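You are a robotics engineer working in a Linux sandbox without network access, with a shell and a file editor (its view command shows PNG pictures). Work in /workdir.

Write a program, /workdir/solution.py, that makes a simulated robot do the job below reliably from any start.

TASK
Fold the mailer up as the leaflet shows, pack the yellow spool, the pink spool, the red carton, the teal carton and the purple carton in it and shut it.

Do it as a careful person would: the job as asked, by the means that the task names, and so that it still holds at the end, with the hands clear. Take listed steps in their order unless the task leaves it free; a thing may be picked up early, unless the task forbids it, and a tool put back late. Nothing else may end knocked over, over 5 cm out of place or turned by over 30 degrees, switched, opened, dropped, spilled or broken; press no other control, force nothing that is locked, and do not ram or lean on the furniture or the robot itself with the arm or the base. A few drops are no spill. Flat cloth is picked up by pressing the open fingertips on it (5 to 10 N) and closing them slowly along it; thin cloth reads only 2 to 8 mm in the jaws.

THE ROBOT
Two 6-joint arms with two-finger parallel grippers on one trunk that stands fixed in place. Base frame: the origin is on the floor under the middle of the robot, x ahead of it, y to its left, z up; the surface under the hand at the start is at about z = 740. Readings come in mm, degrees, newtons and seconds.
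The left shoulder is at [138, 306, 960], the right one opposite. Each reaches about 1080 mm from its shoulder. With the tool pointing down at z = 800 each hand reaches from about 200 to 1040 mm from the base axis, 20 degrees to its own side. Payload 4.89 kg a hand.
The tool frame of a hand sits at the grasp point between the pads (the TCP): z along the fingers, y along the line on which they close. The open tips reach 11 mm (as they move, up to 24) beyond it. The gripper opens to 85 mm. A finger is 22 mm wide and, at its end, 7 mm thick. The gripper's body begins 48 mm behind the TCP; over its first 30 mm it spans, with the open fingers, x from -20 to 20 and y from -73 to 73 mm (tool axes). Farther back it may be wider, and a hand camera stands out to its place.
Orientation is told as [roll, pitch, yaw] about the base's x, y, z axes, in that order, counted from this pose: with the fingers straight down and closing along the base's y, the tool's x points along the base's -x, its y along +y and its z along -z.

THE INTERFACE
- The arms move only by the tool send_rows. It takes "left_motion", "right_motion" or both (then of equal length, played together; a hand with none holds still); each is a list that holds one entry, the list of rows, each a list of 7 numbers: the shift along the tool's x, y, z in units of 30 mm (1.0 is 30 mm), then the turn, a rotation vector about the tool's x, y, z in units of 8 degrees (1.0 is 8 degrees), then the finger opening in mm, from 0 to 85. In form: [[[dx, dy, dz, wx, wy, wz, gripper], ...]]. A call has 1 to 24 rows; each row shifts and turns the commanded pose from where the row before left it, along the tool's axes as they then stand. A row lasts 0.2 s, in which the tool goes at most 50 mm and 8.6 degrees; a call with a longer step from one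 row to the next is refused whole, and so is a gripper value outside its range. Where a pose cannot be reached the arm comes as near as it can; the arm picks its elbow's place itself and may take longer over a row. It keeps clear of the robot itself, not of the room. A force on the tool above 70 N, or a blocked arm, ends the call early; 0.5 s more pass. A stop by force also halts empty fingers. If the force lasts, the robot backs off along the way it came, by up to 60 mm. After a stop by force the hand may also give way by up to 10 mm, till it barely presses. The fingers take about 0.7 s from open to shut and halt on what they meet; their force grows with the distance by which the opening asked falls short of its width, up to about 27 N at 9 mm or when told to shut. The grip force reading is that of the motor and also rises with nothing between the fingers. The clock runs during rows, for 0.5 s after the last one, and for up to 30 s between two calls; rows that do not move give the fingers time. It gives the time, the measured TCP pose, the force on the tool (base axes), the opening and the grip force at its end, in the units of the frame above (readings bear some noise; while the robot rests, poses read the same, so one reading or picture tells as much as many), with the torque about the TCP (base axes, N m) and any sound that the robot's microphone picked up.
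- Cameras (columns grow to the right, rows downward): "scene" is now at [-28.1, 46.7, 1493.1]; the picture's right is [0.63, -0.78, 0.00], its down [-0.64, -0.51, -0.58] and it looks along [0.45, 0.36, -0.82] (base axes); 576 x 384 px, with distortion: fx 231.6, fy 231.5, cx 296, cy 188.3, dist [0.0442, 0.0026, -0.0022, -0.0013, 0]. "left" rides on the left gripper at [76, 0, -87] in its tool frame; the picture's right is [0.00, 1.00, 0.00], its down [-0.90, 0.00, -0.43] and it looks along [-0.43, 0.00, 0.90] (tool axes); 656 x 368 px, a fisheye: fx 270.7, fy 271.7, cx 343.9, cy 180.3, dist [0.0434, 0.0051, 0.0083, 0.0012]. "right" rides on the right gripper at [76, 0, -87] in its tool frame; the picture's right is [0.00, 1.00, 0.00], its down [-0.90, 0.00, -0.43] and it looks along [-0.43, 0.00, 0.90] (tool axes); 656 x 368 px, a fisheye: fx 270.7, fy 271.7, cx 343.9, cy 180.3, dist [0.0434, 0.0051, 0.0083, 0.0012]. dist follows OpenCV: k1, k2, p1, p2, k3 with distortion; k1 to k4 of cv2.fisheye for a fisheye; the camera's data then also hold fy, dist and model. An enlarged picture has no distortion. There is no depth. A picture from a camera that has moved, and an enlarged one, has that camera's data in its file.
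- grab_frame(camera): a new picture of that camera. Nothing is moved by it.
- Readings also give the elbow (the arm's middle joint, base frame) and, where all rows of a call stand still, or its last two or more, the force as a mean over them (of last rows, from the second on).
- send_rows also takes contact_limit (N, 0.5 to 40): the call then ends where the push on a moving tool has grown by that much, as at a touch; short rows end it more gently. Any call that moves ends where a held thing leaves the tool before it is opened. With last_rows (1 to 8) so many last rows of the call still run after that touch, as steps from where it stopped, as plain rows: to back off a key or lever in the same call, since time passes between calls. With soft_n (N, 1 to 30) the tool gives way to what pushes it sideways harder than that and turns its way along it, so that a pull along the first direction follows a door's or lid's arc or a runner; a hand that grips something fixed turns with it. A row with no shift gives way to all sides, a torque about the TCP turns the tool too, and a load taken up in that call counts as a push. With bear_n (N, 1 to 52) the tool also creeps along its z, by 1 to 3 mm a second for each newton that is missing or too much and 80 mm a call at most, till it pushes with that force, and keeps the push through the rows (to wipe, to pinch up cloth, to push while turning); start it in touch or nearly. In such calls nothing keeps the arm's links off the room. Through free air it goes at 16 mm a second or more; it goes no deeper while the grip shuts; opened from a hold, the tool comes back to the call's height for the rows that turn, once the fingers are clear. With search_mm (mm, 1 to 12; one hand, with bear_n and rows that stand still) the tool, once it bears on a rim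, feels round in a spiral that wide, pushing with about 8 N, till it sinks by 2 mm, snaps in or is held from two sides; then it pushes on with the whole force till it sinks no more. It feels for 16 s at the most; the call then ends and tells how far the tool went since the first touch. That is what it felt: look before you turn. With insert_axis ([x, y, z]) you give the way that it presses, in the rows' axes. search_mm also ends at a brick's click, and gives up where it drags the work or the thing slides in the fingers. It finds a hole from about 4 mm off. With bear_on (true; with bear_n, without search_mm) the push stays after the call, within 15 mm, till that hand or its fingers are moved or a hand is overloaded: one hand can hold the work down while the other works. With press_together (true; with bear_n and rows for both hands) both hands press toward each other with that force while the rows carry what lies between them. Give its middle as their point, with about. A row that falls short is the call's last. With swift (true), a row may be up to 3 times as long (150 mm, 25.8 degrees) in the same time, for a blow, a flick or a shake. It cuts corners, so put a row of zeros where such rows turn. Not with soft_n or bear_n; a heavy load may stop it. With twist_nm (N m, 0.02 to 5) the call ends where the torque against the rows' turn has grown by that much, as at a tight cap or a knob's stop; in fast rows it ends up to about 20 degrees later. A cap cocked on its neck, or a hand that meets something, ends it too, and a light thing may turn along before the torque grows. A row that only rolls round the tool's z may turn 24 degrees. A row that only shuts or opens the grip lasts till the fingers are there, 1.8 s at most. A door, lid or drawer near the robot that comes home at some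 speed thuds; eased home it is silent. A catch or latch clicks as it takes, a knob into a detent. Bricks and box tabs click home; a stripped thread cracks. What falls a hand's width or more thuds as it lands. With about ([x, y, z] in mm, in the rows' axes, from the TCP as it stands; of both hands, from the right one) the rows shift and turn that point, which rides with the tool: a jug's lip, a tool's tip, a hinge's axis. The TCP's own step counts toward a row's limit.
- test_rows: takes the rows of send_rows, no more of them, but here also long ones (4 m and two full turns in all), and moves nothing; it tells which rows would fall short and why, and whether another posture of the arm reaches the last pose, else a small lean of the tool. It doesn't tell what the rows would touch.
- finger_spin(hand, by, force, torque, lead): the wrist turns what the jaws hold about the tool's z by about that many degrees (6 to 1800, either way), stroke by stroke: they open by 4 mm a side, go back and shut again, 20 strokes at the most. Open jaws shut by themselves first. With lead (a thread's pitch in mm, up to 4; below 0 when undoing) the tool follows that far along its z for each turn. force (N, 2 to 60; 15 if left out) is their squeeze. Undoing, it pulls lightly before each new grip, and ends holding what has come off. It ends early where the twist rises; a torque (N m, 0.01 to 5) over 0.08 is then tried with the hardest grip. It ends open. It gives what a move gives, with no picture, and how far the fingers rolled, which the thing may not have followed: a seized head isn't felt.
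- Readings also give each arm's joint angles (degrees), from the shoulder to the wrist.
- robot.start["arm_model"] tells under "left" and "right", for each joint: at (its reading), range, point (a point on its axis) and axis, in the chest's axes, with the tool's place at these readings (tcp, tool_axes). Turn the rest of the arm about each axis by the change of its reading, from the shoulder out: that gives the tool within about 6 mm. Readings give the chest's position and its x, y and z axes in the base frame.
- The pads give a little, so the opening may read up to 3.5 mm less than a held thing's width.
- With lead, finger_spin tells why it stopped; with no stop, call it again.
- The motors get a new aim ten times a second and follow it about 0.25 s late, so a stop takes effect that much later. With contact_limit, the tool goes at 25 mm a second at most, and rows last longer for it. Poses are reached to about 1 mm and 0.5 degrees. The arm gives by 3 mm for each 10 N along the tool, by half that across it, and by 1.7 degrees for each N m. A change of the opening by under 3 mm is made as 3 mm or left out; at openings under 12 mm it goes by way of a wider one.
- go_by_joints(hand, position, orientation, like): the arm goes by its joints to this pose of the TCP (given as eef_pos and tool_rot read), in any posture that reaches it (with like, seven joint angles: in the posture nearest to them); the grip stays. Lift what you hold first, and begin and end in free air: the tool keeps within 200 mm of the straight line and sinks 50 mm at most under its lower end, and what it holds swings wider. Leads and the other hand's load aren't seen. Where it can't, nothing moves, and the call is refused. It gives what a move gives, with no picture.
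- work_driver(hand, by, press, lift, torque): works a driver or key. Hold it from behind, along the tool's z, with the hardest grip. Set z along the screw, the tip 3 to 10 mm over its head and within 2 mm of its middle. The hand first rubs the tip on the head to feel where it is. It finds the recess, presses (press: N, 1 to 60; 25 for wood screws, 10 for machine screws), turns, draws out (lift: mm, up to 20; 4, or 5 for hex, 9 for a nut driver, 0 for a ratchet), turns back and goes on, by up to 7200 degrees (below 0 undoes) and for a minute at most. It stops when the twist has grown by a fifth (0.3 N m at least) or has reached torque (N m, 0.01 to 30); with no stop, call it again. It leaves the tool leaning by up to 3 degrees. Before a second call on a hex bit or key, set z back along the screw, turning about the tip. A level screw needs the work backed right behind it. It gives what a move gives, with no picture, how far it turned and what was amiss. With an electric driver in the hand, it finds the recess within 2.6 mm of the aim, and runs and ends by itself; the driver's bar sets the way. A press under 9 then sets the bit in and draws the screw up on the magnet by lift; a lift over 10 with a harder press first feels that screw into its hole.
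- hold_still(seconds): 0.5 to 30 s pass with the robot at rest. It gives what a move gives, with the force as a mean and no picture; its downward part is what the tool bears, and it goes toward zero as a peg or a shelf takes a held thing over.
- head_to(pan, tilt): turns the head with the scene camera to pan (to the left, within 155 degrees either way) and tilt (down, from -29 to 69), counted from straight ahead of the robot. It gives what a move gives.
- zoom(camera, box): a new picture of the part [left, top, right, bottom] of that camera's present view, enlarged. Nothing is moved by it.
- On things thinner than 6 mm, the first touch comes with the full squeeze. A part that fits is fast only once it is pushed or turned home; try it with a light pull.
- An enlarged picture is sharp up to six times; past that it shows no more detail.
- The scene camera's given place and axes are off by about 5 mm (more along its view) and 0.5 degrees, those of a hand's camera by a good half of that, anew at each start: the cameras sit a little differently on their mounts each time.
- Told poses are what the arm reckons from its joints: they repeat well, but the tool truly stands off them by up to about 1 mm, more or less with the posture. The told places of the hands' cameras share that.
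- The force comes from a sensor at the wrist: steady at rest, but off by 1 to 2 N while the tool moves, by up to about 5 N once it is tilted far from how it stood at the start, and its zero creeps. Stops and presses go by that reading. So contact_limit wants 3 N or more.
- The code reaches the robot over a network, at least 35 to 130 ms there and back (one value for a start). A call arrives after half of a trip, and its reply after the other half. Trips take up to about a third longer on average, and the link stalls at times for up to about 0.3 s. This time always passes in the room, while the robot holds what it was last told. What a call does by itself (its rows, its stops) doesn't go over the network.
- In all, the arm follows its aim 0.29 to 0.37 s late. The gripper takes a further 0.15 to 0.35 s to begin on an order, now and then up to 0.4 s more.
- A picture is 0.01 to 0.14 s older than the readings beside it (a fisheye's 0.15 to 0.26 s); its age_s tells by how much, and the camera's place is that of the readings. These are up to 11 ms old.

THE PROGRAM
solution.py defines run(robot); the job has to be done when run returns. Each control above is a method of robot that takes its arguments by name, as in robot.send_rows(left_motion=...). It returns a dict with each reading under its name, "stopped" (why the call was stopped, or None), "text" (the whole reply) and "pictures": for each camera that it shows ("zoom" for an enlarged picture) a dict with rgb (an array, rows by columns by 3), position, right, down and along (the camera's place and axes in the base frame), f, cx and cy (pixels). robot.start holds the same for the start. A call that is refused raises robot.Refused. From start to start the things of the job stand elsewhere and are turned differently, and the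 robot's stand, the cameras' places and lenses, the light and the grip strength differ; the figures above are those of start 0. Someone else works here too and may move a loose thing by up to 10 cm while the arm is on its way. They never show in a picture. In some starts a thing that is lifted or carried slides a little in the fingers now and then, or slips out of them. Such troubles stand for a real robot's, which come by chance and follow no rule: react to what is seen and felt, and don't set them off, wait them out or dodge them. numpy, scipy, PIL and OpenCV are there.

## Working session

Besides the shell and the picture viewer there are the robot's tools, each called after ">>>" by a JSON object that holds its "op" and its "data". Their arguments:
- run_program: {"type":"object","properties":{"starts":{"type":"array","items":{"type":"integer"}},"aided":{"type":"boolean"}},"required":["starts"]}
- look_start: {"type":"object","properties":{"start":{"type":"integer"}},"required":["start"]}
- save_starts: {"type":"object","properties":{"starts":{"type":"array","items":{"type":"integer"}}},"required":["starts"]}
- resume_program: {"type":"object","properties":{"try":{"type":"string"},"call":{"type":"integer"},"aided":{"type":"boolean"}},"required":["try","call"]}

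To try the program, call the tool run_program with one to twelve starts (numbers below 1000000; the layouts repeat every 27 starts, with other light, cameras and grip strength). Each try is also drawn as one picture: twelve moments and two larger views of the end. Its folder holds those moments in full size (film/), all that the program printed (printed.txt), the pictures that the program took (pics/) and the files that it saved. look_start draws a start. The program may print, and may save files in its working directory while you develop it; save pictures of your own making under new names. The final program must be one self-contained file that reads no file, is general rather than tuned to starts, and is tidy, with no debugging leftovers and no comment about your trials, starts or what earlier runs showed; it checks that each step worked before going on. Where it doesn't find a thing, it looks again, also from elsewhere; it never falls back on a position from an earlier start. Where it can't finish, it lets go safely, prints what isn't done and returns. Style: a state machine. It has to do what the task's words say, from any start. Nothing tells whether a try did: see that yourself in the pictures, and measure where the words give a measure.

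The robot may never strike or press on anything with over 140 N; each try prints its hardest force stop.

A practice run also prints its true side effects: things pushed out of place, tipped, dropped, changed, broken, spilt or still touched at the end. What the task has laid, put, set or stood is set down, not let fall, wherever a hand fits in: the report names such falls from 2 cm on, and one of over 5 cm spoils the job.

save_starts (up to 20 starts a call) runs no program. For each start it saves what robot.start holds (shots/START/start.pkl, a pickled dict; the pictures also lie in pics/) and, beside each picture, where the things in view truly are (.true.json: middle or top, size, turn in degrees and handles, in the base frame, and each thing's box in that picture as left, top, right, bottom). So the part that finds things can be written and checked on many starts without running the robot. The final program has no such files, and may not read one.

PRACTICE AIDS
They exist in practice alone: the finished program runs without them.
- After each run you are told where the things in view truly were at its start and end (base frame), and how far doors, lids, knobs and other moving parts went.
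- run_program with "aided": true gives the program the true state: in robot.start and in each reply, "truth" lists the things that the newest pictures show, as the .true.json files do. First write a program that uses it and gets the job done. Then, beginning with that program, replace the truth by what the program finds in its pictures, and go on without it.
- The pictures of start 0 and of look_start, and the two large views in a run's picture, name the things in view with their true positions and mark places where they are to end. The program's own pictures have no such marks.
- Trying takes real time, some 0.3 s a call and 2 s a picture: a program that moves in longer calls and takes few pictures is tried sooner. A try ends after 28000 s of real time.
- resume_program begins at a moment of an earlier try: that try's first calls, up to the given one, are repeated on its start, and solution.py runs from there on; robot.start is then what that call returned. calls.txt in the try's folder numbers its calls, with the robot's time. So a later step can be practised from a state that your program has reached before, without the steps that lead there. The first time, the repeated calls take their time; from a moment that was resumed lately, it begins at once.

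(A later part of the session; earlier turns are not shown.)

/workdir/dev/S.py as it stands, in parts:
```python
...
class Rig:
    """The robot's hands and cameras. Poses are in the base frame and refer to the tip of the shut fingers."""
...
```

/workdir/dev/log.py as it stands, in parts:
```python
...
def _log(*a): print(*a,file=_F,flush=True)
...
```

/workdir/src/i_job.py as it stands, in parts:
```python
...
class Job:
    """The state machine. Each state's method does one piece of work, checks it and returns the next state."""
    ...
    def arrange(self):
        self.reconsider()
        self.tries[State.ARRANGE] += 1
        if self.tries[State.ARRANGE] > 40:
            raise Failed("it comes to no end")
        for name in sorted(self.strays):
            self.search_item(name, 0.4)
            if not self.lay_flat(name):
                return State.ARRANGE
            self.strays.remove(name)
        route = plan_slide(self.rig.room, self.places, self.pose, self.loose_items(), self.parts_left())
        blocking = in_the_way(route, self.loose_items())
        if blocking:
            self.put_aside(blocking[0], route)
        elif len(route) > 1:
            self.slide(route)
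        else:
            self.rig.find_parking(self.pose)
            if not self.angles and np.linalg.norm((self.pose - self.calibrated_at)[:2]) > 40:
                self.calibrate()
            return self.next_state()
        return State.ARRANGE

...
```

>>> {"op": "resume_program", "data": {"try": "058_start220", "call": 416, "aided": true}}

```text
start 220: the program crashed; ended at 757 s after 22 calls; force stops 0; side effects: none; picture: runs/059_start220/film.png
truly, at the start (base frame, mm): mailer middle [756.0, 4.0, 741.0], turned -139.0 degrees; yellow spool middle [863.0, 243.0, 748.0], turned -143.0 degrees; mailer inside top [757.0, 3.0, 743.0], turned -139.0 degrees; pink spool middle [912.0, 129.0, 748.0], turned 154.0 degrees; red carton middle [513.0, -62.0, 748.0], turned 120.0 degrees; teal carton middle [549.0, -212.0, 748.0], turned -93.0 degrees; purple carton middle [688.0, -280.0, 748.0], turned 43.0 degrees; mailer right back ear middle [723.0, -150.0, 741.0], turned to 0.0 degrees (shut 90.0, open 0.0); mailer right lid wing middle [791.0, -214.0, 741.0], turned to 0.0 degrees (shut 90.0, open 0.0); mailer right side middle [661.0, -77.0, 741.0], turned to 0.0 degrees (shut 90.0, open 0.0); mailer inner wall middle [659.0, 118.0, 741.0], turned to -0.0 degrees (shut 90.0, open 0.0); mailer wall top middle [676.0, 98.0, 741.0], turned to -0.0 degrees (shut 90.0, open 0.0); mailer front wall middle [694.0, 77.0, 741.0], turned to -0.0 degrees (shut 90.0, open 0.0); mailer right front ear middle [597.0, -3.0, 741.0], turned to -0.0 degrees (shut 90.0, open 0.0); mailer back wall middle [818.0, -68.0, 741.0], turned to -0.0 degrees (shut 90.0, open 0.0); mailer left front ear middle [788.0, 160.0, 741.0], turned to -0.0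 degrees (shut 90.0, open 0.0)
truly, at the end (base frame, mm): mailer middle [596.0, -114.0, 741.0], turned -99.0 degrees; yellow spool middle [863.0, 243.0, 748.0], turned -143.0 degrees; mailer inside top [597.0, -114.0, 743.0], turned -99.0 degrees; pink spool middle [912.0, 129.0, 748.0], turned 154.0 degrees; red carton middle [600.0, -117.0, 751.0], turned 81.0 degrees; teal carton middle [521.0, -326.0, 748.0], turned -18.0 degrees; purple carton middle [639.0, -124.0, 751.0], turned 81.0 degrees; mailer right side middle [580.0, -214.0, 766.0], turned to 89.7 degrees (shut 90.0, open 0.0); mailer right back ear middle [649.0, -198.0, 766.0], turned to 94.9 degrees (shut 90.0, open 0.0); mailer wall top middle [528.0, -103.0, 789.0], turned to 92.1 degrees (shut 90.0, open 0.0); mailer inner wall middle [532.0, -104.0, 766.0], turned to 87.0 degrees (shut 90.0, open 0.0); mailer front wall middle [525.0, -103.0, 766.0], turned to 89.4 degrees (shut 90.0, open 0.0); mailer right lid wing middle [729.0, -233.0, 831.0], turned to 90.5 degrees (shut 90.0, open 0.0); mailer back wall middle [685.0, -128.0, 757.0], turned to 39.8 degrees (shut 90.0, open 0.0); mailer lid middle [753.0, -138.0, 815.0], turned to 0.4 degrees (shut 90.0, open 0.0); mailer left back ear middle [673.0, -50.0, 766.0], turned to 94.2 degrees (shut 90.0, open 0.0)
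truly, parts that move: mailer right back ear turns from 90 (shut) to 0 (open) degrees: 0 at the start, -55.9 to 166.4 on the way, 94.9 at the end; mailer right lid wing turns from 90 (shut) to 0 (open) degrees: 0 at the start, 0 to 156.2 on the way, 90.5 at the end; mailer right side turns from 90 (shut) to 0 (open) degrees: 0 at the start, 0 to 154 on the way, 89.7 at the end; mailer inner wall turns from 90 (shut) to 0 (open) degrees: -0 at the start, -0 to 125.6 on the way, 87 at the end; mailer wall top turns from 90 (shut) to 0 (open) degrees: -0 at the start, -0 to 93.8 on the way, 92.1 at the end; mailer front wall turns from 90 (shut) to 0 (open) degrees: -0 at the start, -0 to 90.6 on the way, 89.4 at the end; mailer right front ear turns from 90 (shut) to 0 (open) degrees: -0 at the start, -56 to 146 on the way, 89.6 at the end; mailer back wall turns from 90 (shut) to 0 (open) degrees: -0 at the start, -0.1 to 40 on the way, 39.8 at the end
Traceback (most recent call last):
  File "solution.py", line 2153, in run
    J,state=_resume(robot); J.run(state)
                            ~~~~~^^^^^^^
  File "solution.py", line 1484, in run
    state = self.handlers[state]()
  File "solution.py", line 2134, in _w
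    def _w(self): _snap(self,name); return f(self)
                  ~~~~~^^^^^^^^^^^
  File "solution.py", line 2130, in _snap
    _SN[_N[0]]=_pk.dumps((name,d,r.errors,{h:tuple(p) for h,p in r.aim.items()},r.unloaded,{h:tuple(p) for h,p in r.parked.items()},r.room.bench.__dict__,r.room.depth,np.packbits(r.room.bare)))
               ~~~~~~~~~^^^^^^^^^^^^^^^^^^^^^^^^^^^^^^^^^^^^^^^^^^^^^^^^^^^^^^^^^^^^^^^^^^^^^^^^^^^^^^^^^^^^^^^^^^^^^^^^^^^^^^^^^^^^^^^^^^^^^^^^^^^^^^^^^^^^^^^^^^^^^^^^^^^^^^^^^^^^^^^^^^^^^^^^^
_pickle.PicklingError: Can't pickle <enum 'State'>: import of module '<run_path>' failed
```

```bash
cd /workdir && dev/lg 059 220 0 9999 200 | cut -d'|' -f1 | cut -c1-250; sed -i 's/self.tries\[State.ARRANGE\]/self.tries["arranging"]/' src/i_job.py; cat > dev/drop.py <<'E'

# ---- dev: let go in mid-carry, to test the recovery
_D=[None]; _dropped=set(); _rs=[None]
_carry=Job.carry
def _cr(self,name,hand,place,height):
    if _rs[0] is None: _rs[0]=np.random.RandomState(int(abs(self.pose[0])*1000)%99991)
    if height==56 and name not in _dropped:
        _dropped.add(name)
        if _rs[0].rand()<0.55: _D[0]=hand
    try: return _carry(self,name,hand,place,height)
    finally: _D[0]=None
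Job.carry=_cr
_play=Rig.play
def _pl(self,ways,*a,**k):
    h=_D[0]
    if h in ways and len(ways[h])>4:
        w=list(ways[h]); n=len(w); i=_rs[0].randint(max(n-8,1),n); w+=w[-1:]*7; _D[0]=None
        for j in range(i-1,i+3): w[j]=w[j]._replace(opening=min(w[j].opening+22,85))
        _log('   DROP at',i,'of',n); ways={h:w}
    return _play(self,ways,*a,**k)
Rig.play=_pl
E
dev/build dev/log.py dev/drop.py
sed -i "s/and 'contact' not in l\]/and 'changed by' not in l]/" dev/sm
```

```text
## arrange call 417 t 707.7 cpu 1
## search_item teal carton call 419 t 707.7 cpu 2
## lay_flat teal carton call 422 t 707.7 cpu 5
 423 714.8 look_over:1659 r[151.2 26.5 178.3] F[0.2 -1.3 0.7] w0.0 
 425 720.5 look_over:1659 r[144.9 25.3 177.8] F[0.3 1.6 -1.1] w0.0 
 fallen teal carton [580.5 -244. 776.1] -17.603054358875713 94.25805357875836 36 truth {'name': 'teal carton', 'centre': [580.0, -244.0, 766.0], 'size': [52.0, 36.0, 17.0], 'yaw': 73.0, 'tilt': 90, 'f
 427 727.7 park:1539 r[382.5 -219.2 291.5] F[0.3 -1.2 0.1] w0.0 
 428 732.7 lay_flat:1847 l[131.1 4.1 110.9] F[-1.7 -0.8 -1.9] w57.7 
 429 734.5 take:1721 l[131.1 4.5 76.2] F[0.8 0.3 0.4] w57.7 
 430 737.1 take:1722 l[131.8 3.9 32.1] F[0.2 0. 0.9] w57.7 
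 431 739.6 take:1724 l[131.8 3.9 32.1] F[0.4 -0.1 0.4] w35.7 
 432 740.5 take:1729 l[131.8 3.8 43.4] F[0.2 0.4 -0.4] w35.7 
 433 745.1 lay_flat:1851 l[131.7 3.7 91.6] F[0.5 1. -0.5] w35.7 
 434 749.6 carry:1752 l[219. -45.9 44.4] F[-0.4 0.5 3.2] w35.7 
 435 750.6 set_down:1759 l[219. -45.9 44.5] F[0.1 0.2 0.3] w35.7 
 436 752.7 set_down:1760 l[219.1 -45.8 16.9] F[-0.1 -0.5 4.2] w35.7 
 437 755.3 set_down:1766 l[219.1 -45.9 16.9] F[0.1 -0.2 -0.1] w42.9 
 438 757.0 set_down:1768 l[219.3 -46.2 86.3] F[1. 0.3 -1.3] w42.9 
2165 solution.py
23:23:04
```

>>> {"op": "run_program", "data": {"starts": [236,237,241,243,244,250,251,257], "aided": true}}

```text
start 236: the program ran to its end; ended at 1044 s after 560 calls; force stops 0; side effects: none; picture: runs/060_start236/film.png
truly, at the start (base frame, mm): mailer middle [681.0, 124.0, 741.0], turned -132.0 degrees; yellow spool middle [789.0, 344.0, 748.0], turned 162.0 degrees; mailer inside top [682.0, 122.0, 743.0], turned -132.0 degrees; pink spool middle [953.0, 248.0, 748.0], turned 19.0 degrees; red carton middle [510.0, -73.0, 748.0], turned 112.0 degrees; teal carton middle [348.0, -33.0, 748.0], turned -21.0 degrees; purple carton middle [639.0, -119.0, 748.0], turned -159.0 degrees; mailer left front ear middle [692.0, 282.0, 741.0], turned to -0.0 degrees (shut 90.0, open 0.0); mailer right lid wing middle [744.0, -89.0, 741.0], turned to 0.0 degrees (shut 90.0, open 0.0); mailer right back ear middle [667.0, -33.0, 741.0], turned to 0.0 degrees (shut 90.0, open 0.0); mailer inner wall middle [569.0, 224.0, 741.0], turned to -0.0 degrees (shut 90.0, open 0.0); mailer wall top middle [589.0, 206.0, 741.0], turned to -0.0 degrees (shut 90.0, open 0.0); light switch rocker middle [978.0, -201.0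, 1243.0], turned to 7.0 degrees (shut -7.0, open 7.0); mailer front wall middle [609.0, 188.0, 741.0], turned to -0.0 degrees (shut 90.0, open 0.0); mailer left side middle [765.0, 217.0, 741.0], turned to 0.0 degrees (shut 90.0, open 0.0); mailer right side middle [596.0, 30.0, 741.0], turned to 0.0 degrees (shut 90.0, open 0.0)
truly, at the end (base frame, mm): 
truly, parts that move: mailer left front ear turns from 90 (shut) to 0 (open) degrees: -0 at the start, -67.6 to 145.9 on the way, 89.6 at the end; mailer right lid wing turns from 90 (shut) to 0 (open) degrees: 0 at the start, 0 to 158 on the way, 91.5 at the end; mailer right back ear turns from 90 (shut) to 0 (open) degrees: 0 at the start, -66.3 to 164.1 on the way, 93.6 at the end; mailer inner wall turns from 90 (shut) to 0 (open) degrees: -0 at the start, -0 to 108.9 on the way, 92 at the end; mailer wall top turns from 90 (shut) to 0 (open) degrees: -0 at the start, -0 to 97 on the way, 87.1 at the end; light switch rocker turns from -7 (shut) to 7 (open) degrees: 7 at the start, 7 to 7 on the way, 7 at the end; mailer front wall turns from 90 (shut) to 0 (open) degrees: -0 at the start, -0.1 to 90.6 on the way, 89.4 at the end; mailer left side turns from 90 (shut) to 0 (open) degrees: 0 at the start, 0 to 157.5 on the way, 90 at the end
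Trouble trying to pack the things: the purple carton cannot be gripped.
Trouble trying to make room to work: something is in the way of the purple carton.
Trouble trying to make room to work: something is in the way of the purple carton.
Trouble trying to make room to work: something is in the way of the purple carton.
Trouble trying to make room to work: something is in the way of the purple carton.
Trouble trying to make room to work: the purple carton cannot be gripped.
Not done: pack the things, shut the lid.

start 237: the program ran to its end; ended at 907 s after 533 calls; force stops 0; side effects: none; picture: runs/060_start237/film.png
truly, at the start (base frame, mm): mailer middle [694.0, -53.0, 741.0], turned -128.0 degrees; yellow spool middle [907.0, 35.0, 748.0], turned -155.0 degrees; mailer inside top [695.0, -54.0, 743.0], turned -128.0 degrees; pink spool middle [817.0, 191.0, 748.0], turned 136.0 degrees; red carton middle [444.0, -71.0, 748.0], turned -97.0 degrees; teal carton middle [473.0, -277.0, 748.0], turned 106.0 degrees; purple carton middle [539.0, -218.0, 748.0], turned -178.0 degrees; mailer inner wall middle [575.0, 39.0, 741.0], turned to -0.0 degrees (shut 90.0, open 0.0); mailer wall top middle [596.0, 22.0, 741.0], turned to -0.0 degrees (shut 90.0, open 0.0); mailer right side middle [617.0, -153.0, 741.0], turned to 0.0 degrees (shut 90.0, open 0.0); mailer right back ear middle [693.0, -210.0, 741.0], turned to 0.0 degrees (shut 90.0, open 0.0); mailer left front ear middle [693.0, 106.0, 741.0], turned to -0.0 degrees (shut 90.0, open 0.0); mailer front wall middle [618.0, 5.0, 741.0], turned to -0.0 degrees (shut 90.0, open 0.0); mailer right front ear middle [540.0, -93.0, 741.0], turned to -0.0 degrees (shut 90.0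, open 0.0); mailer right lid wing middle [774.0, -259.0, 741.0], turned to 0.0 degrees (shut 90.0, open 0.0); light switch rocker middle [943.0, -307.0, 1243.0], turned to 7.0 degrees (shut -7.0, open 7.0)
truly, at the end (base frame, mm): mailer middle [599.0, -73.0, 741.0], turned -113.0 degrees; yellow spool middle [719.0, 159.0, 748.0], turned 157.0 degrees; mailer inside top [601.0, -74.0, 743.0], turned -113.0 degrees; pink spool middle [817.0, 191.0, 748.0], turned 136.0 degrees; red carton middle [605.0, -75.0, 751.0], turned -112.0 degrees; teal carton middle [566.0, -59.0, 751.0], turned 69.0 degrees; purple carton middle [641.0, -91.0, 751.0], turned -112.0 degrees
truly, parts that move: mailer inner wall turns from 90 (shut) to 0 (open) degrees: -0 at the start, -0 to 108.9 on the way, 88.4 at the end; mailer wall top turns from 90 (shut) to 0 (open) degrees: -0 at the start, -0 to 97.4 on the way, 90.7 at the end; mailer right side turns from 90 (shut) to 0 (open) degrees: 0 at the start, 0 to 158.1 on the way, 90 at the end; mailer right back ear turns from 90 (shut) to 0 (open) degrees: 0 at the start, -69.5 to 164.3 on the way, 92.4 at the end; mailer left front ear turns from 90 (shut) to 0 (open) degrees: -0 at the start, -64.3 to 145.8 on the way, 89.6 at the end; mailer front wall turns from 90 (shut) to 0 (open) degrees: -0 at the start, -0.1 to 90.6 on the way, 89.4 at the end; mailer right front ear turns from 90 (shut) to 0 (open) degrees: -0 at the start, -69.6 to 144.1 on the way, 89.6 at the end; mailer right lid wing turns from 90 (shut) to 0 (open) degrees: 0 at the start, 0 to 158.2 on the way, 91.7 at the end
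Trouble trying to pack the things: the purple carton has slipped out.
Trouble trying to pack the things: the yellow spool has slipped out.
Trouble trying to make room to work: the yellow spool cannot be gripped.
Trouble trying to make room to work: the yellow spool cannot be gripped.
Trouble trying to make room to work: the yellow spool has slipped out.
Trouble trying to make room to work: the yellow spool cannot be gripped.
Trouble trying to make room to work: something is in the way of the yellow spool.
Not done: pack the things, shut the lid.

start 241: the program ran to its end; ended at 875 s after 499 calls; force stops 0; side effects: none; picture: runs/060_start241/film.png
truly, at the start (base frame, mm): mailer middle [563.0, 372.0, 741.0], turned -108.0 degrees; yellow spool middle [468.0, 620.0, 748.0], turned 17.0 degrees; mailer inside top [565.0, 372.0, 743.0], turned -108.0 degrees; pink spool middle [338.0, 664.0, 748.0], turned 172.0 degrees; red carton middle [327.0, 181.0, 748.0], turned -95.0 degrees; teal carton middle [489.0, 127.0, 748.0], turned 80.0 degrees; purple carton middle [553.0, 50.0, 748.0], turned 73.0 degrees; mailer inner wall middle [421.0, 419.0, 741.0], turned to -0.0 degrees (shut 90.0, open 0.0); mailer wall top middle [446.0, 411.0, 741.0], turned to -0.0 degrees (shut 90.0, open 0.0); mailer left front ear middle [510.0, 522.0, 741.0], turned to -0.0 degrees (shut 90.0, open 0.0); mailer front wall middle [472.0, 402.0, 741.0], turned to -0.0 degrees (shut 90.0, open 0.0); mailer right back ear middle [614.0, 223.0, 741.0], turned to 0.0 degrees (shut 90.0, open 0.0); mailer right front ear middle [431.0, 284.0, 741.0], turned to -0.0 degrees (shut 90.0, open 0.0); mailer left side middle [603.0, 491.0, 741.0], turned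 to 0.0 degrees (shut 90.0, open 0.0); mailer right side middle [524.0, 253.0, 741.0], turned to 0.0 degrees (shut 90.0, open 0.0); mailer right lid wing middle [707.0, 203.0, 741.0], turned to 0.0 degrees (shut 90.0, open 0.0)
truly, at the end (base frame, mm): mailer middle [492.0, 115.0, 741.0], turned -96.0 degrees; yellow spool middle [468.0, 620.0, 748.0], turned 17.0 degrees; mailer inside top [494.0, 115.0, 743.0], turned -96.0 degrees; red carton middle [558.0, 316.0, 748.0], turned -93.0 degrees; teal carton middle [628.0, 572.0, 748.0], turned 80.0 degrees; purple carton middle [537.0, 111.0, 751.0], turned 84.0 degrees
truly, parts that move: mailer inner wall turns from 90 (shut) to 0 (open) degrees: -0 at the start, -0 to 109.2 on the way, 86 at the end; mailer wall top turns from 90 (shut) to 0 (open) degrees: -0 at the start, -0 to 97.2 on the way, 93.2 at the end; mailer left front ear turns from 90 (shut) to 0 (open) degrees: -0 at the start, -62.1 to 146 on the way, 89.6 at the end; mailer front wall turns from 90 (shut) to 0 (open) degrees: -0 at the start, -0.1 to 90.6 on the way, 89.4 at the end; mailer right back ear turns from 90 (shut) to 0 (open) degrees: 0 at the start, -68.7 to 164.8 on the way, 94.1 at the end; mailer right front ear turns from 90 (shut) to 0 (open) degrees: -0 at the start, -68.8 to 143.3 on the way, 89.6 at the end; mailer left side turns from 90 (shut) to 0 (open) degrees: 0 at the start, 0 to 155.8 on the way, 89.9 at the end; mailer right side turns from 90 (shut) to 0 (open) degrees: 0 at the start, -0.1 to 157.8 on the way, 90 at the end
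Trouble trying to pack the things: the red carton has slipped out.
Trouble trying to make room to work: something is in the way of the red carton.
Trouble trying to make room to work: the red carton cannot be gripped.
Trouble trying to make room to work: the red carton cannot be gripped.
Trouble trying to make room to work: the red carton cannot be gripped.
Trouble trying to make room to work: the red carton cannot be gripped.
Not done: pack the things, shut the lid.

start 243: the program ran to its end; ended at 962 s after 530 calls; force stops 0; side effects: mo snaps was dropped, not set down; teal carton was let fall 12 cm into its place; picture: runs/060_start243/film.png
truly, at the start (base frame, mm): mailer middle [454.0, 372.0, 741.0], turned -82.0 degrees; yellow spool middle [455.0, 604.0, 748.0], turned 29.0 degrees; mailer inside top [456.0, 372.0, 743.0], turned -82.0 degrees; pink spool middle [424.0, 702.0, 748.0], turned 138.0 degrees; red carton middle [294.0, 209.0, 748.0], turned 8.0 degrees; teal carton middle [610.0, 165.0, 748.0], turned 18.0 degrees; purple carton middle [494.0, 89.0, 748.0], turned -29.0 degrees; mailer left front ear middle [340.0, 482.0, 741.0], turned to -0.0 degrees (shut 90.0, open 0.0); mailer left side middle [436.0, 496.0, 741.0], turned to 0.0 degrees (shut 90.0, open 0.0); mailer front wall middle [359.0, 358.0, 741.0], turned to -0.0 degrees (shut 90.0, open 0.0); mailer wall top middle [332.0, 354.0, 741.0], turned to -0.0 degrees (shut 90.0, open 0.0); mailer inner wall middle [306.0, 350.0, 741.0], turned to -0.0 degrees (shut 90.0, open 0.0); mailer left back ear middle [530.0, 510.0, 741.0], turned to 0.0 degrees (shut 90.0, open 0.0); mailer back wall middle [549.0, 386.0, 741.0], turned to -0.0 degrees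 (shut 90.0, open 0.0); mailer left lid wing middle [625.0, 513.0, 741.0], turned to 0.0 degrees (shut 90.0, open 0.0); mailer right front ear middle [376.0, 234.0, 741.0], turned to -0.0 degrees (shut 90.0, open 0.0)
truly, at the end (base frame, mm): mailer middle [481.0, 149.0, 741.0], turned -88.0 degrees; yellow spool middle [455.0, 604.0, 748.0], turned 29.0 degrees; mailer inside top [483.0, 149.0, 743.0], turned -88.0 degrees; pink spool middle [424.0, 702.0, 748.0], turned 138.0 degrees; red carton middle [487.0, 150.0, 751.0], turned -88.0 degrees; teal carton middle [577.0, 94.0, 765.0], turned 69.0 degrees; purple carton middle [527.0, 151.0, 751.0], turned -87.0 degrees
truly, parts that move: mailer left front ear turns from 90 (shut) to 0 (open) degrees: -0 at the start, -63.8 to 145.9 on the way, 89.6 at the end; mailer left side turns from 90 (shut) to 0 (open) degrees: 0 at the start, 0 to 156.3 on the way, 90 at the end; mailer front wall turns from 90 (shut) to 0 (open) degrees: -0 at the start, -0.1 to 90.6 on the way, 89.4 at the end; mailer wall top turns from 90 (shut) to 0 (open) degrees: -0 at the start, -0 to 97.4 on the way, 88.1 at the end; mailer inner wall turns from 90 (shut) to 0 (open) degrees: -0 at the start, -0 to 108.1 on the way, 91.1 at the end; mailer left back ear turns from 90 (shut) to 0 (open) degrees: 0 at the start, -63.7 to 166.6 on the way, 95.2 at the end; mailer back wall turns from 90 (shut) to 0 (open) degrees: -0 at the start, -0.1 to 40.2 on the way, 28.6 at the end; mailer left lid wing turns from 90 (shut) to 0 (open) degrees: 0 at the start, 0 to 159.4 on the way, 92.5 at the end
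Trouble trying to pack the things: the purple carton has slipped out.
Trouble trying to pack the things: the teal carton has slipped out.
Trouble trying to make room to work: the teal carton cannot be gripped.
Trouble trying to make room to work: the teal carton cannot be gripped.
Trouble trying to make room to work: the teal carton cannot be gripped.
Trouble trying to make room to work: the teal carton cannot be gripped.
Trouble trying to make room to work: the teal carton cannot be gripped.
Not done: pack the things, shut the lid.

start 244: the program ran to its end; ended at 834 s after 486 calls; force stops 0; side effects: mo lights was dropped, not set down; purple carton was let fall 5 cm into its place; picture: runs/060_start244/film.png
truly, at the start (base frame, mm): mailer middle [646.0, -77.0, 741.0], turned -149.0 degrees; yellow spool middle [834.0, 93.0, 748.0], turned -141.0 degrees; mailer inside top [647.0, -78.0, 743.0], turned -149.0 degrees; pink spool middle [747.0, 143.0, 748.0], turned -74.0 degrees; red carton middle [392.0, -172.0, 748.0], turned -146.0 degrees; teal carton middle [480.0, -215.0, 748.0], turned 124.0 degrees; purple carton middle [436.0, -350.0, 748.0], turned -161.0 degrees; mailer inner wall middle [569.0, 52.0, 741.0], turned to -0.0 degrees (shut 90.0, open 0.0); mailer left front ear middle [704.0, 71.0, 741.0], turned to -0.0 degrees (shut 90.0, open 0.0); mailer wall top middle [583.0, 29.0, 741.0], turned to -0.0 degrees (shut 90.0, open 0.0); mailer right back ear middle [588.0, -223.0, 741.0], turned to 0.0 degrees (shut 90.0, open 0.0); mailer right lid wing middle [645.0, -298.0, 741.0], turned to 0.0 degrees (shut 90.0, open 0.0); mailer front wall middle [597.0, 5.0, 741.0], turned to -0.0 degrees (shut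 90.0, open 0.0); mailer right side middle [539.0, -142.0, 741.0], turned to 0.0 degrees (shut 90.0, open 0.0); mailer back wall middle [696.0, -159.0, 741.0], turned to -0.0 degrees (shut 90.0, open 0.0); mailer lid middle [742.0, -237.0, 741.0], turned to -0.0 degrees (shut 90.0, open 0.0)
truly, at the end (base frame, mm): mailer middle [597.0, -113.0, 741.0], turned -99.0 degrees
truly, parts that move: mailer inner wall turns from 90 (shut) to 0 (open) degrees: -0 at the start, -0 to 109.1 on the way, 90 at the end; mailer left front ear turns from 90 (shut) to 0 (open) degrees: -0 at the start, -56.9 to 147 on the way, 89.6 at the end; mailer wall top turns from 90 (shut) to 0 (open) degrees: -0 at the start, -0 to 97.4 on the way, 89.1 at the end; mailer right back ear turns from 90 (shut) to 0 (open) degrees: 0 at the start, -64.6 to 162.9 on the way, 89.4 at the end; mailer right lid wing turns from 90 (shut) to 0 (open) degrees: 0 at the start, 0 to 158.3 on the way, 91.8 at the end; mailer front wall turns from 90 (shut) to 0 (open) degrees: -0 at the start, -0.1 to 90.6 on the way, 89.4 at the end; mailer right side turns from 90 (shut) to 0 (open) degrees: 0 at the start, 0 to 156.6 on the way, 90 at the end; mailer back wall turns from 90 (shut) to 0 (open) degrees: -0 at the start, -0.1 to 90.6 on the way, 87.2 at the end
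Trouble trying to pack the things: the purple carton has slipped out.

start 250: the program ran to its end; ended at 814 s after 434 calls; force stops 0; side effects: none; picture: runs/060_start250/film.png
truly, at the start (base frame, mm): mailer middle [592.0, 5.0, 741.0], turned -106.0 degrees; yellow spool middle [690.0, 252.0, 748.0], turned 87.0 degrees; mailer inside top [593.0, 4.0, 743.0], turned -106.0 degrees; pink spool middle [618.0, 339.0, 748.0], turned -31.0 degrees; red carton middle [456.0, -227.0, 748.0], turned -123.0 degrees; teal carton middle [597.0, -313.0, 748.0], turned 172.0 degrees; purple carton middle [727.0, -289.0, 748.0], turned 61.0 degrees; mailer left front ear middle [533.0, 152.0, 741.0], turned to -0.0 degrees (shut 90.0, open 0.0); mailer left side middle [627.0, 125.0, 741.0], turned to 0.0 degrees (shut 90.0, open 0.0); mailer front wall middle [500.0, 31.0, 741.0], turned to -0.0 degrees (shut 90.0, open 0.0); mailer wall top middle [473.0, 39.0, 741.0], turned to -0.0 degrees (shut 90.0, open 0.0); mailer inner wall middle [448.0, 46.0, 741.0], turned to -0.0 degrees (shut 90.0, open 0.0); mailer right back ear middle [648.0, -142.0, 741.0], turned to 0.0 degrees (shut 90.0, open 0.0); mailer right lid wing middle [742.0, -159.0, 741.0], turned to 0.0 degrees (shut 90.0, open 0.0); mailer left back ear middle [718.0, 99.0, 741.0], turned to 0.0 degrees (shut 90.0, open 0.0); mailer right side middle [557.0, -116.0, 741.0], turned to 0.0 degrees (shut 90.0, open 0.0)
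truly, at the end (base frame, mm): mailer middle [579.0, -36.0, 741.0], turned -98.0 degrees; yellow spool middle [690.0, 252.0, 748.0], turned 87.0 degrees; mailer inside top [581.0, -37.0, 743.0], turned -98.0 degrees; pink spool middle [618.0, 339.0, 748.0], turned -31.0 degrees; red carton middle [581.0, -34.0, 751.0], turned -101.0 degrees; teal carton middle [597.0, -313.0, 748.0], turned 172.0 degrees; purple carton middle [623.0, -43.0, 751.0], turned 82.0 degrees; bell sinker middle [505.0, 510.0, 753.0], turned -90.0 degrees; bell sinker middle [505.0, 580.0, 753.0], turned -90.0 degrees
truly, parts that move: mailer left front ear turns from 90 (shut) to 0 (open) degrees: -0 at the start, -67.3 to 144.4 on the way, 89.6 at the end; mailer left side turns from 90 (shut) to 0 (open) degrees: 0 at the start, 0 to 157.4 on the way, 90 at the end; mailer front wall turns from 90 (shut) to 0 (open) degrees: -0 at the start, -0.1 to 90.7 on the way, 89.4 at the end; mailer wall top turns from 90 (shut) to 0 (open) degrees: -0 at the start, -0 to 97.4 on the way, 85.5 at the end; mailer inner wall turns from 90 (shut) to 0 (open) degrees: -0 at the start, -0 to 108.8 on the way, 93.6 at the end; mailer right back ear turns from 90 (shut) to 0 (open) degrees: 0 at the start, -67 to 165.4 on the way, 94.6 at the end; mailer right lid wing turns from 90 (shut) to 0 (open) degrees: 0 at the start, 0 to 160 on the way, 92.8 at the end; mailer left back ear turns from 90 (shut) to 0 (open) degrees: 0 at the start, -67.2 to 166 on the way, 94.9 at the end
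Trouble trying to pack the things: the red carton has slipped out.
Trouble trying to make room to work: something is in the way of the red carton.
Trouble trying to make room to work: something is in the way of the red carton.
Trouble trying to make room to work: the red carton has slipped out.
Trouble trying to make room to work: the red carton cannot be gripped.
Trouble trying to make room to work: something is in the way of the red carton.
Not done: pack the things, shut the lid.

start 251: the program ran to its end; ended at 1026 s after 589 calls; force stops 1, the hardest at 74 N; side effects: none; picture: runs/060_start251/film.png
truly, at the start (base frame, mm): mailer middle [399.0, 426.0, 741.0], turned -93.0 degrees; yellow spool middle [316.0, 686.0, 748.0], turned -153.0 degrees; mailer inside top [400.0, 426.0, 743.0], turned -93.0 degrees; pink spool middle [414.0, 646.0, 748.0], turned -96.0 degrees; red carton middle [429.0, 120.0, 748.0], turned 171.0 degrees; teal carton middle [552.0, 79.0, 748.0], turned -72.0 degrees; purple carton middle [658.0, 245.0, 748.0], turned 34.0 degrees; mailer left side middle [405.0, 552.0, 741.0], turned to 0.0 degrees (shut 90.0, open 0.0); mailer left back ear middle [500.0, 547.0, 741.0], turned to 0.0 degrees (shut 90.0, open 0.0); mailer left front ear middle [308.0, 557.0, 741.0], turned to -0.0 degrees (shut 90.0, open 0.0); mailer left lid wing middle [594.0, 531.0, 741.0], turned to 0.0 degrees (shut 90.0, open 0.0); leaflet middle [701.0, 817.0, 873.0], turned -93.0 degrees; mailer back wall middle [494.0, 421.0, 741.0], turned to -0.0 degrees (shut 90.0, open 0.0); mailer front wall middle [303.0, 431.0, 741.0], turned to -0.0 degrees (shut 90.0, open 0.0); mailer lid middle [585.0, 416.0, 741.0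], turned to -0.0 degrees (shut 90.0, open 0.0); mailer wall top middle [276.0, 433.0, 741.0], turned to -0.0 degrees (shut 90.0, open 0.0)
truly, at the end (base frame, mm): mailer middle [491.0, 166.0, 741.0], turned -93.0 degrees; mailer inside top [493.0, 166.0, 743.0], turned -93.0 degrees; pink spool middle [414.0, 646.0, 748.0], turned -96.0 degrees; red carton middle [513.0, 165.0, 751.0], turned -93.0 degrees; teal carton middle [611.0, 363.0, 748.0], turned -80.0 degrees; purple carton middle [547.0, 165.0, 751.0], turned -93.0 degrees
truly, parts that move: mailer left side turns from 90 (shut) to 0 (open) degrees: 0 at the start, 0 to 158 on the way, 89.9 at the end; mailer left back ear turns from 90 (shut) to 0 (open) degrees: 0 at the start, -69.1 to 163.5 on the way, 93.1 at the end; mailer left front ear turns from 90 (shut) to 0 (open) degrees: -0 at the start, -69.2 to 145.8 on the way, 89.6 at the end; mailer left lid wing turns from 90 (shut) to 0 (open) degrees: 0 at the start, 0 to 161.2 on the way, 91.1 at the end; mailer back wall turns from 90 (shut) to 0 (open) degrees: -0 at the start, -0.1 to 39.7 on the way, 29.5 at the end; mailer front wall turns from 90 (shut) to 0 (open) degrees: -0 at the start, -0.1 to 90.6 on the way, 89.4 at the end; mailer lid turns from 90 (shut) to 0 (open) degrees: -0 at the start, -1.2 to 10.2 on the way, -1.2 at the end; mailer wall top turns from 90 (shut) to 0 (open) degrees: -0 at the start, -0 to 96.7 on the way, 87.5 at the end
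Trouble trying to pack the things: the purple carton has slipped out.
Trouble trying to pack the things: the teal carton has slipped out.
Trouble trying to make room to work: something is in the way of the teal carton.
Trouble trying to make room to work: something is in the way of the teal carton.
Trouble trying to make room to work: the teal carton cannot be gripped.
Trouble trying to make room to work: the teal carton cannot be gripped.
Trouble trying to make room to work: stopped in row 4 (right hand): the force on the tool passed its limit at 74 N (the readings are from after the stop); the commanded pose is now the measured one.
Not done: pack the things, shut the lid.

start 257: the program ran to its end; ended at 547 s after 326 calls; force stops 0; side effects: none; picture: runs/060_start257/film.png
truly, at the start (base frame, mm): mailer middle [426.0, 31.0, 741.0], turned -87.0 degrees; yellow spool middle [546.0, 274.0, 748.0], turned 2.0 degrees; mailer inside top [428.0, 31.0, 743.0], turned -87.0 degrees; pink spool middle [309.0, 229.0, 748.0], turned -6.0 degrees; red carton middle [454.0, -235.0, 748.0], turned -16.0 degrees; teal carton middle [366.0, -307.0, 748.0], turned 8.0 degrees; purple carton middle [548.0, -317.0, 748.0], turned 27.0 degrees; mailer left lid wing middle [609.0, 155.0, 741.0], turned to 0.0 degrees (shut 90.0, open 0.0); mailer lid middle [612.0, 40.0, 741.0], turned to -0.0 degrees (shut 90.0, open 0.0); mailer lid flap middle [698.0, 44.0, 741.0], turned to 0.0 degrees (shut 90.0, open 0.0); mailer left back ear middle [515.0, 161.0, 741.0], turned to 0.0 degrees (shut 90.0, open 0.0); leaflet middle [776.0, 353.0, 873.0], turned -92.0 degrees; mailer back wall middle [522.0, 35.0, 741.0], turned to -0.0 degrees (shut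 90.0, open 0.0); mailer left side middle [420.0, 156.0, 741.0], turned to 0.0 degrees (shut 90.0, open 0.0); mailer right lid wing middle [621.0, -75.0, 741.0], turned to 0.0 degrees (shut 90.0, open 0.0); mailer right back ear middle [527.0, -90.0, 741.0], turned to 0.0 degrees (shut 90.0, open 0.0)
truly, at the end (base frame, mm): mailer middle [463.0, -45.0, 742.0], turned -95.0 degrees; yellow spool middle [546.0, 274.0, 748.0], turned 2.0 degrees; mailer inside top [465.0, -45.0, 743.0], turned -95.0 degrees; pink spool middle [309.0, 229.0, 748.0], turned -6.0 degrees; red carton middle [659.0, -307.0, 748.0], turned -28.0 degrees; teal carton middle [366.0, -307.0, 748.0], turned 8.0 degrees; purple carton middle [548.0, -317.0, 748.0], turned 27.0 degrees; bell sinker middle [405.0, 510.0, 753.0], turned -90.0 degrees; bell sinker middle [405.0, 580.0, 753.0], turned -90.0 degrees; red bead pot middle [515.0, 510.0, 753.0], turned -90.0 degrees; blue swivel pot middle [515.0, 580.0, 753.0], turned -90.0 degrees; bell sinker middle [405.0, 650.0, 753.0], turned -90.0 degrees; mailer right side middle [455.0, -146.0, 766.0], turned to 89.5 degrees (shut 90.0, open 0.0); mailer left front ear middle [385.0, 45.0, 770.0], turned to 52.6 degrees (shut 90.0, open 0.0); yellow shot pot middle [515.0, 650.0, 753.0], turned -90.0 degrees
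truly, parts that move: mailer left lid wing turns from 90 (shut) to 0 (open) degrees: 0 at the start, 0 to 0 on the way, 0 at the end; mailer lid turns from 90 (shut) to 0 (open) degrees: -0 at the start, -0 to -0 on the way, -0 at the end; mailer lid flap turns from 90 (shut) to 0 (open) degrees: 0 at the start, 0 to 0 on the way, -0 at the end; mailer left back ear turns from 90 (shut) to 0 (open) degrees: 0 at the start, -66.3 to 0 on the way, -25.9 at the end; mailer back wall turns from 90 (shut) to 0 (open) degrees: -0 at the start, -0 to -0 on the way, 0 at the end; mailer left side turns from 90 (shut) to 0 (open) degrees: 0 at the start, 0 to 157.1 on the way, 78.8 at the end; mailer right lid wing turns from 90 (shut) to 0 (open) degrees: 0 at the start, -0.1 to 0 on the way, -0.1 at the end; mailer right back ear turns from 90 (shut) to 0 (open) degrees: 0 at the start, -65 to 163.8 on the way, 93.7 at the end
Trouble trying to roll over the front wall and lock its tabs: the inner wall is not under the finger.
Trouble trying to roll over the front wall and lock its tabs: the fingertip does not catch the card's edge.
Trouble trying to roll over the front wall and lock its tabs: the fingertip does not catch the card's edge.
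Trouble trying to roll over the front wall and lock its tabs: the fingertip does not catch the card's edge.
Trouble trying to roll over the front wall and lock its tabs: the fingertip does not catch the card's edge.
Not done: roll over the front wall and lock its tabs, crease the wings, crease the flap, fold up the back wall, pack the things, shut the lid.
```

```bash
cd /workdir; cat > dev/fl <<'E'
#!/usr/bin/env python3
import sys,glob,re,ast
for d in sorted(glob.glob(f'/workdir/runs/{sys.argv[1]}_start*')):
    print(d.split('/')[-1]); n=0
    for l in open(d+'/log.txt'):
        if l.startswith('##') and 'call' in l: call=l.split('call')[1].split()[0]
        if l.startswith('   fallen') and n<int(sys.argv[2]):
            n+=1; a,t=l.split(' truth '); t=ast.literal_eval(t) or {}
            print('  ',call,re.sub(r'(\.\d)\d+',r'\1',' '.join(a.split()[1:])),'| true',t.get('centre'),t.get('yaw'),t.get('tilt'))
E
chmod +x dev/fl; dev/fl 060 4; grep -B14 -m1 "FAILED pick" runs/060_start236/log.txt | tr -s ' ' | cut -d'|' -f1 | cut -c1-150
```

```text
060_start236
   351 purple carton [ 643.3 -114.9 764.3] 16.6 83.3 75 | true [642.0, -116.0, 756.0] -164.0 90
   372 purple carton [ 613.6 -164.2 757.2] 14.6 -35.5 75 | true [613.0, -166.0, 748.0] -164.0 180
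   394 purple carton [ 615.3 -158. 757.1] -29.6 23.6 75 | true [615.0, -159.0, 748.0] 150.0 180
   416 purple carton [ 608. -170.1 757.5] -29.3 37.1 75 | true [608.0, -171.0, 748.0] 151.0 180
060_start237
   348 purple carton [ 593.1 -124.8 751. ] 128.0 -0.9 32 | true [593.0, -126.0, 751.0] -142.0 180
   445 yellow spool [717.7 15.6 761.6] 61.4 24.8 50 | true [717.0, 15.0, 748.0] 160.0 0
   459 yellow spool [718.4 16. 762. ] 72.6 -25.5 50 | true [717.0, 15.0, 748.0] 160.0 0
   474 yellow spool [717.5 15.7 760.8] 87.9 21.1 50 | true [717.0, 15.0, 748.0] 160.0 0
060_start241
   389 red carton [495. 122.4 762.5] 85.3 -31.2 52 | true [495.0, 122.0, 751.0] -97.0 0
   414 red carton [491.8 124.5 780.1] -5.1 -23.0 36 | true [493.0, 124.0, 751.0] -95.0 0
   432 red carton [493.1 124.6 760.1] 85.3 -27.6 52 | true [493.0, 124.0, 751.0] -95.0 0
   453 red carton [557.1 317. 763.1] 87.5 -32.8 52 | true [558.0, 317.0, 748.0] -93.0 0
060_start243
   370 purple carton [545.1 299.1 751.8] 124.9 -12.6 75 | true [545.0, 299.0, 748.0] -56.0 0
   455 teal carton [573.7 94.5 765.7] -22.2 27.7 36 | true [575.0, 95.0, 768.0] 66.0 34
   471 teal carton [575.5 94.4 761.1] -24.5 26.8 36 | true [577.0, 94.0, 766.0] 66.0 29
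   487 teal carton [575. 94. 764.1] -23.8 27.1 36 | true [577.0, 94.0, 765.0] 67.0 29
060_start244
   351 purple carton [ 643.4 -126.9 755.4] -12.5 -10.7 32 | true [642.0, -128.0, 751.0] -103.0 0
060_start250
   319 red carton [583.3 -36.8 760.4] 80.2 25.0 52 | true [584.0, -37.0, 751.0] -104.0 0
   346 red carton [582.8 -35.7 761.5] 78.8 24.4 52 | true [582.0, -36.0, 751.0] -101.0 0
   373 red carton [582.7 -35.4 765.1] 79.2 -24.6 52 | true [582.0, -35.0, 751.0] -101.0 0
   393 red carton [582.8 -35. 764.5] 76.9 22.7 52 | true [582.0, -35.0, 751.0] -101.0 0
060_start251
   360 purple carton [533. 344.8 758.9] 47.7 12.8 32 | true [532.0, 345.0, 748.0] -42.0 0
   448 teal carton [618.3 302.9 757.2] 9.2 19.9 36 | true [617.0, 303.0, 748.0] -81.0 0
   474 teal carton [618.8 304.7 759.8] 10.6 21.1 36 | true [618.0, 304.0, 748.0] -81.0 0
   500 teal carton [619.8 305.7 759.2] 100.5 43.4 52 | true [618.0, 306.0, 748.0] -79.0 0
060_start257
## pick purple carton call 327 t 546.0 cpu 81
 328 551.8 _pl:2164 l[-421. -172. 289.] F[ 0.7 -0.6 -0.3] w0.0 
 329 555.9 _pl:2164 r[190.3 -19.5 81.5] F[ 0.3 -0.5 0.6] w54.2 
 fit purple carton right [ 651. -111. 24.] 0.34 [9. 5.]
 331 558.3 _pl:2164 r[190.3 -20. 131.5] F[ 0.1 0.2 -0.3] w54.2 
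## search_item purple carton call 331 t 558.3 cpu 81
 335 563.4 _pl:2164 r[207. -9.6 81.8] F[-0.2 0.2 0.3] w54.2 
 fit purple carton right [ 650. -110. 24.] 0.45 [8. 6.]
 337 565.7 _pl:2164 r[182.6 -7.4 81.2] F[ 0.3 -0.3 -0.2] w54.2 
 fit purple carton right [ 650. -112. 24.] 0.36 [8. 4.]
 339 568.0 _pl:2164 r[182.7 -7. 131.5] F[-0.4 0.1 -0.4] w54.2 
## search_item purple carton call 339 t 568.0 cpu 85
 343 572.8 _pl:2164 r[207. -9.8 81.3] F[ 0.4 -0.4 0.6] w54.2 
 fit purple carton right [ 650. -110. 24.] 0.44 [8. 6.]
!! FAILED pick the purple carton cannot be gripped
```

```bash
cd /workdir && cat runs/060_start250/pics/$(ls runs/060_start250/pics | grep right.json | tail -1) | tr -d ' \n' | cut -c1-500; echo; grep -c "grab_frame\|zoom\|head_to" runs/060_start250/calls.txt; ls runs/060_start250/pics | grep -c png; ls runs/060_start250/pics | head -12 | tr '\n' ' '; echo; grep -n "^##\|^!!" runs/060_start257/log.txt | sed -n 9,24p;  grep -n "^##\|^!!" runs/060_start236/log.txt | head -24 | cut -d' ' -f2-6 | tr '\n' ';'
```

```text
{"position":[588.0,-59.1,1045.9],"right":[-0.984,-0.1781,-0.0005],"down":[-0.1774,0.9797,0.0934],"along":[-0.0162,0.092,-0.9956],"f":270.7,"cx":343.9,"cy":180.3,"fy":271.7,"dist":[0.0434,0.0051,0.0083,0.0012],"model":"fisheye","age_s":0.174}

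154
157
000_left.json 000_left.png 000_right.json 000_right.png 000_scene.json 000_scene.png 001_scene.json 001_scene.png 002_left.json 002_left.png 003_right.json 003_right.png 
77:## fold_ears call 101 t 192.5 cpu 48
94:## fold_ears call 129 t 229.6 cpu 57
111:## fold_front call 153 t 274.6 cpu 59
127:!! FAILED fold_front the inner wall is not under the finger
130:## arrange call 174 t 312.3 cpu 61
132:## put_aside red carton call 177 t 312.3 cpu 62
133:## pick red carton call 177 t 312.3 cpu 68
138:## search_item red carton call 181 t 329.9 cpu 68
154:## arrange call 197 t 357.3 cpu 75
156:## slide call 199 t 357.3 cpu 75
165:## arrange call 217 t 373.1 cpu 79
167:## fold_front call 220 t 373.1 cpu 80
188:!! FAILED fold_front the fingertip does not catch the card's edge
191:## arrange call 246 t 423.0 cpu 81
193:## fold_front call 249 t 423.0 cpu 83
212:!! FAILED fold_front the fingertip does not catch the card's edge
survey call 0 t 0.0;calibrate call 3 t 0.0;arrange call 21 t 69.6;put_aside red carton call 23;pick red carton call 23;arrange call 37 t 114.6;slide call 39 t 114.6;arrange call 53 t 131.7;slide call 56 t 131.7;arrange call 70 t 145.2;calibrate call 73 t 145.2;fold_side call 86 t 180.5;fold_side call 119 t 227.5;fold_ears call 144 t 262.8;fold_ears call 168 t 300.4;fold_front call 192 t 337.4;crease_wing call 236 t 412.4;crease_wing call 261 t 449.7;crease_flap call 286 t 485.4;fold_back call 310 t 517.6;pack_item call 327 t 546.0;pick purple carton call 327;search_item purple carton call 331;search_item purple carton call 339;
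```

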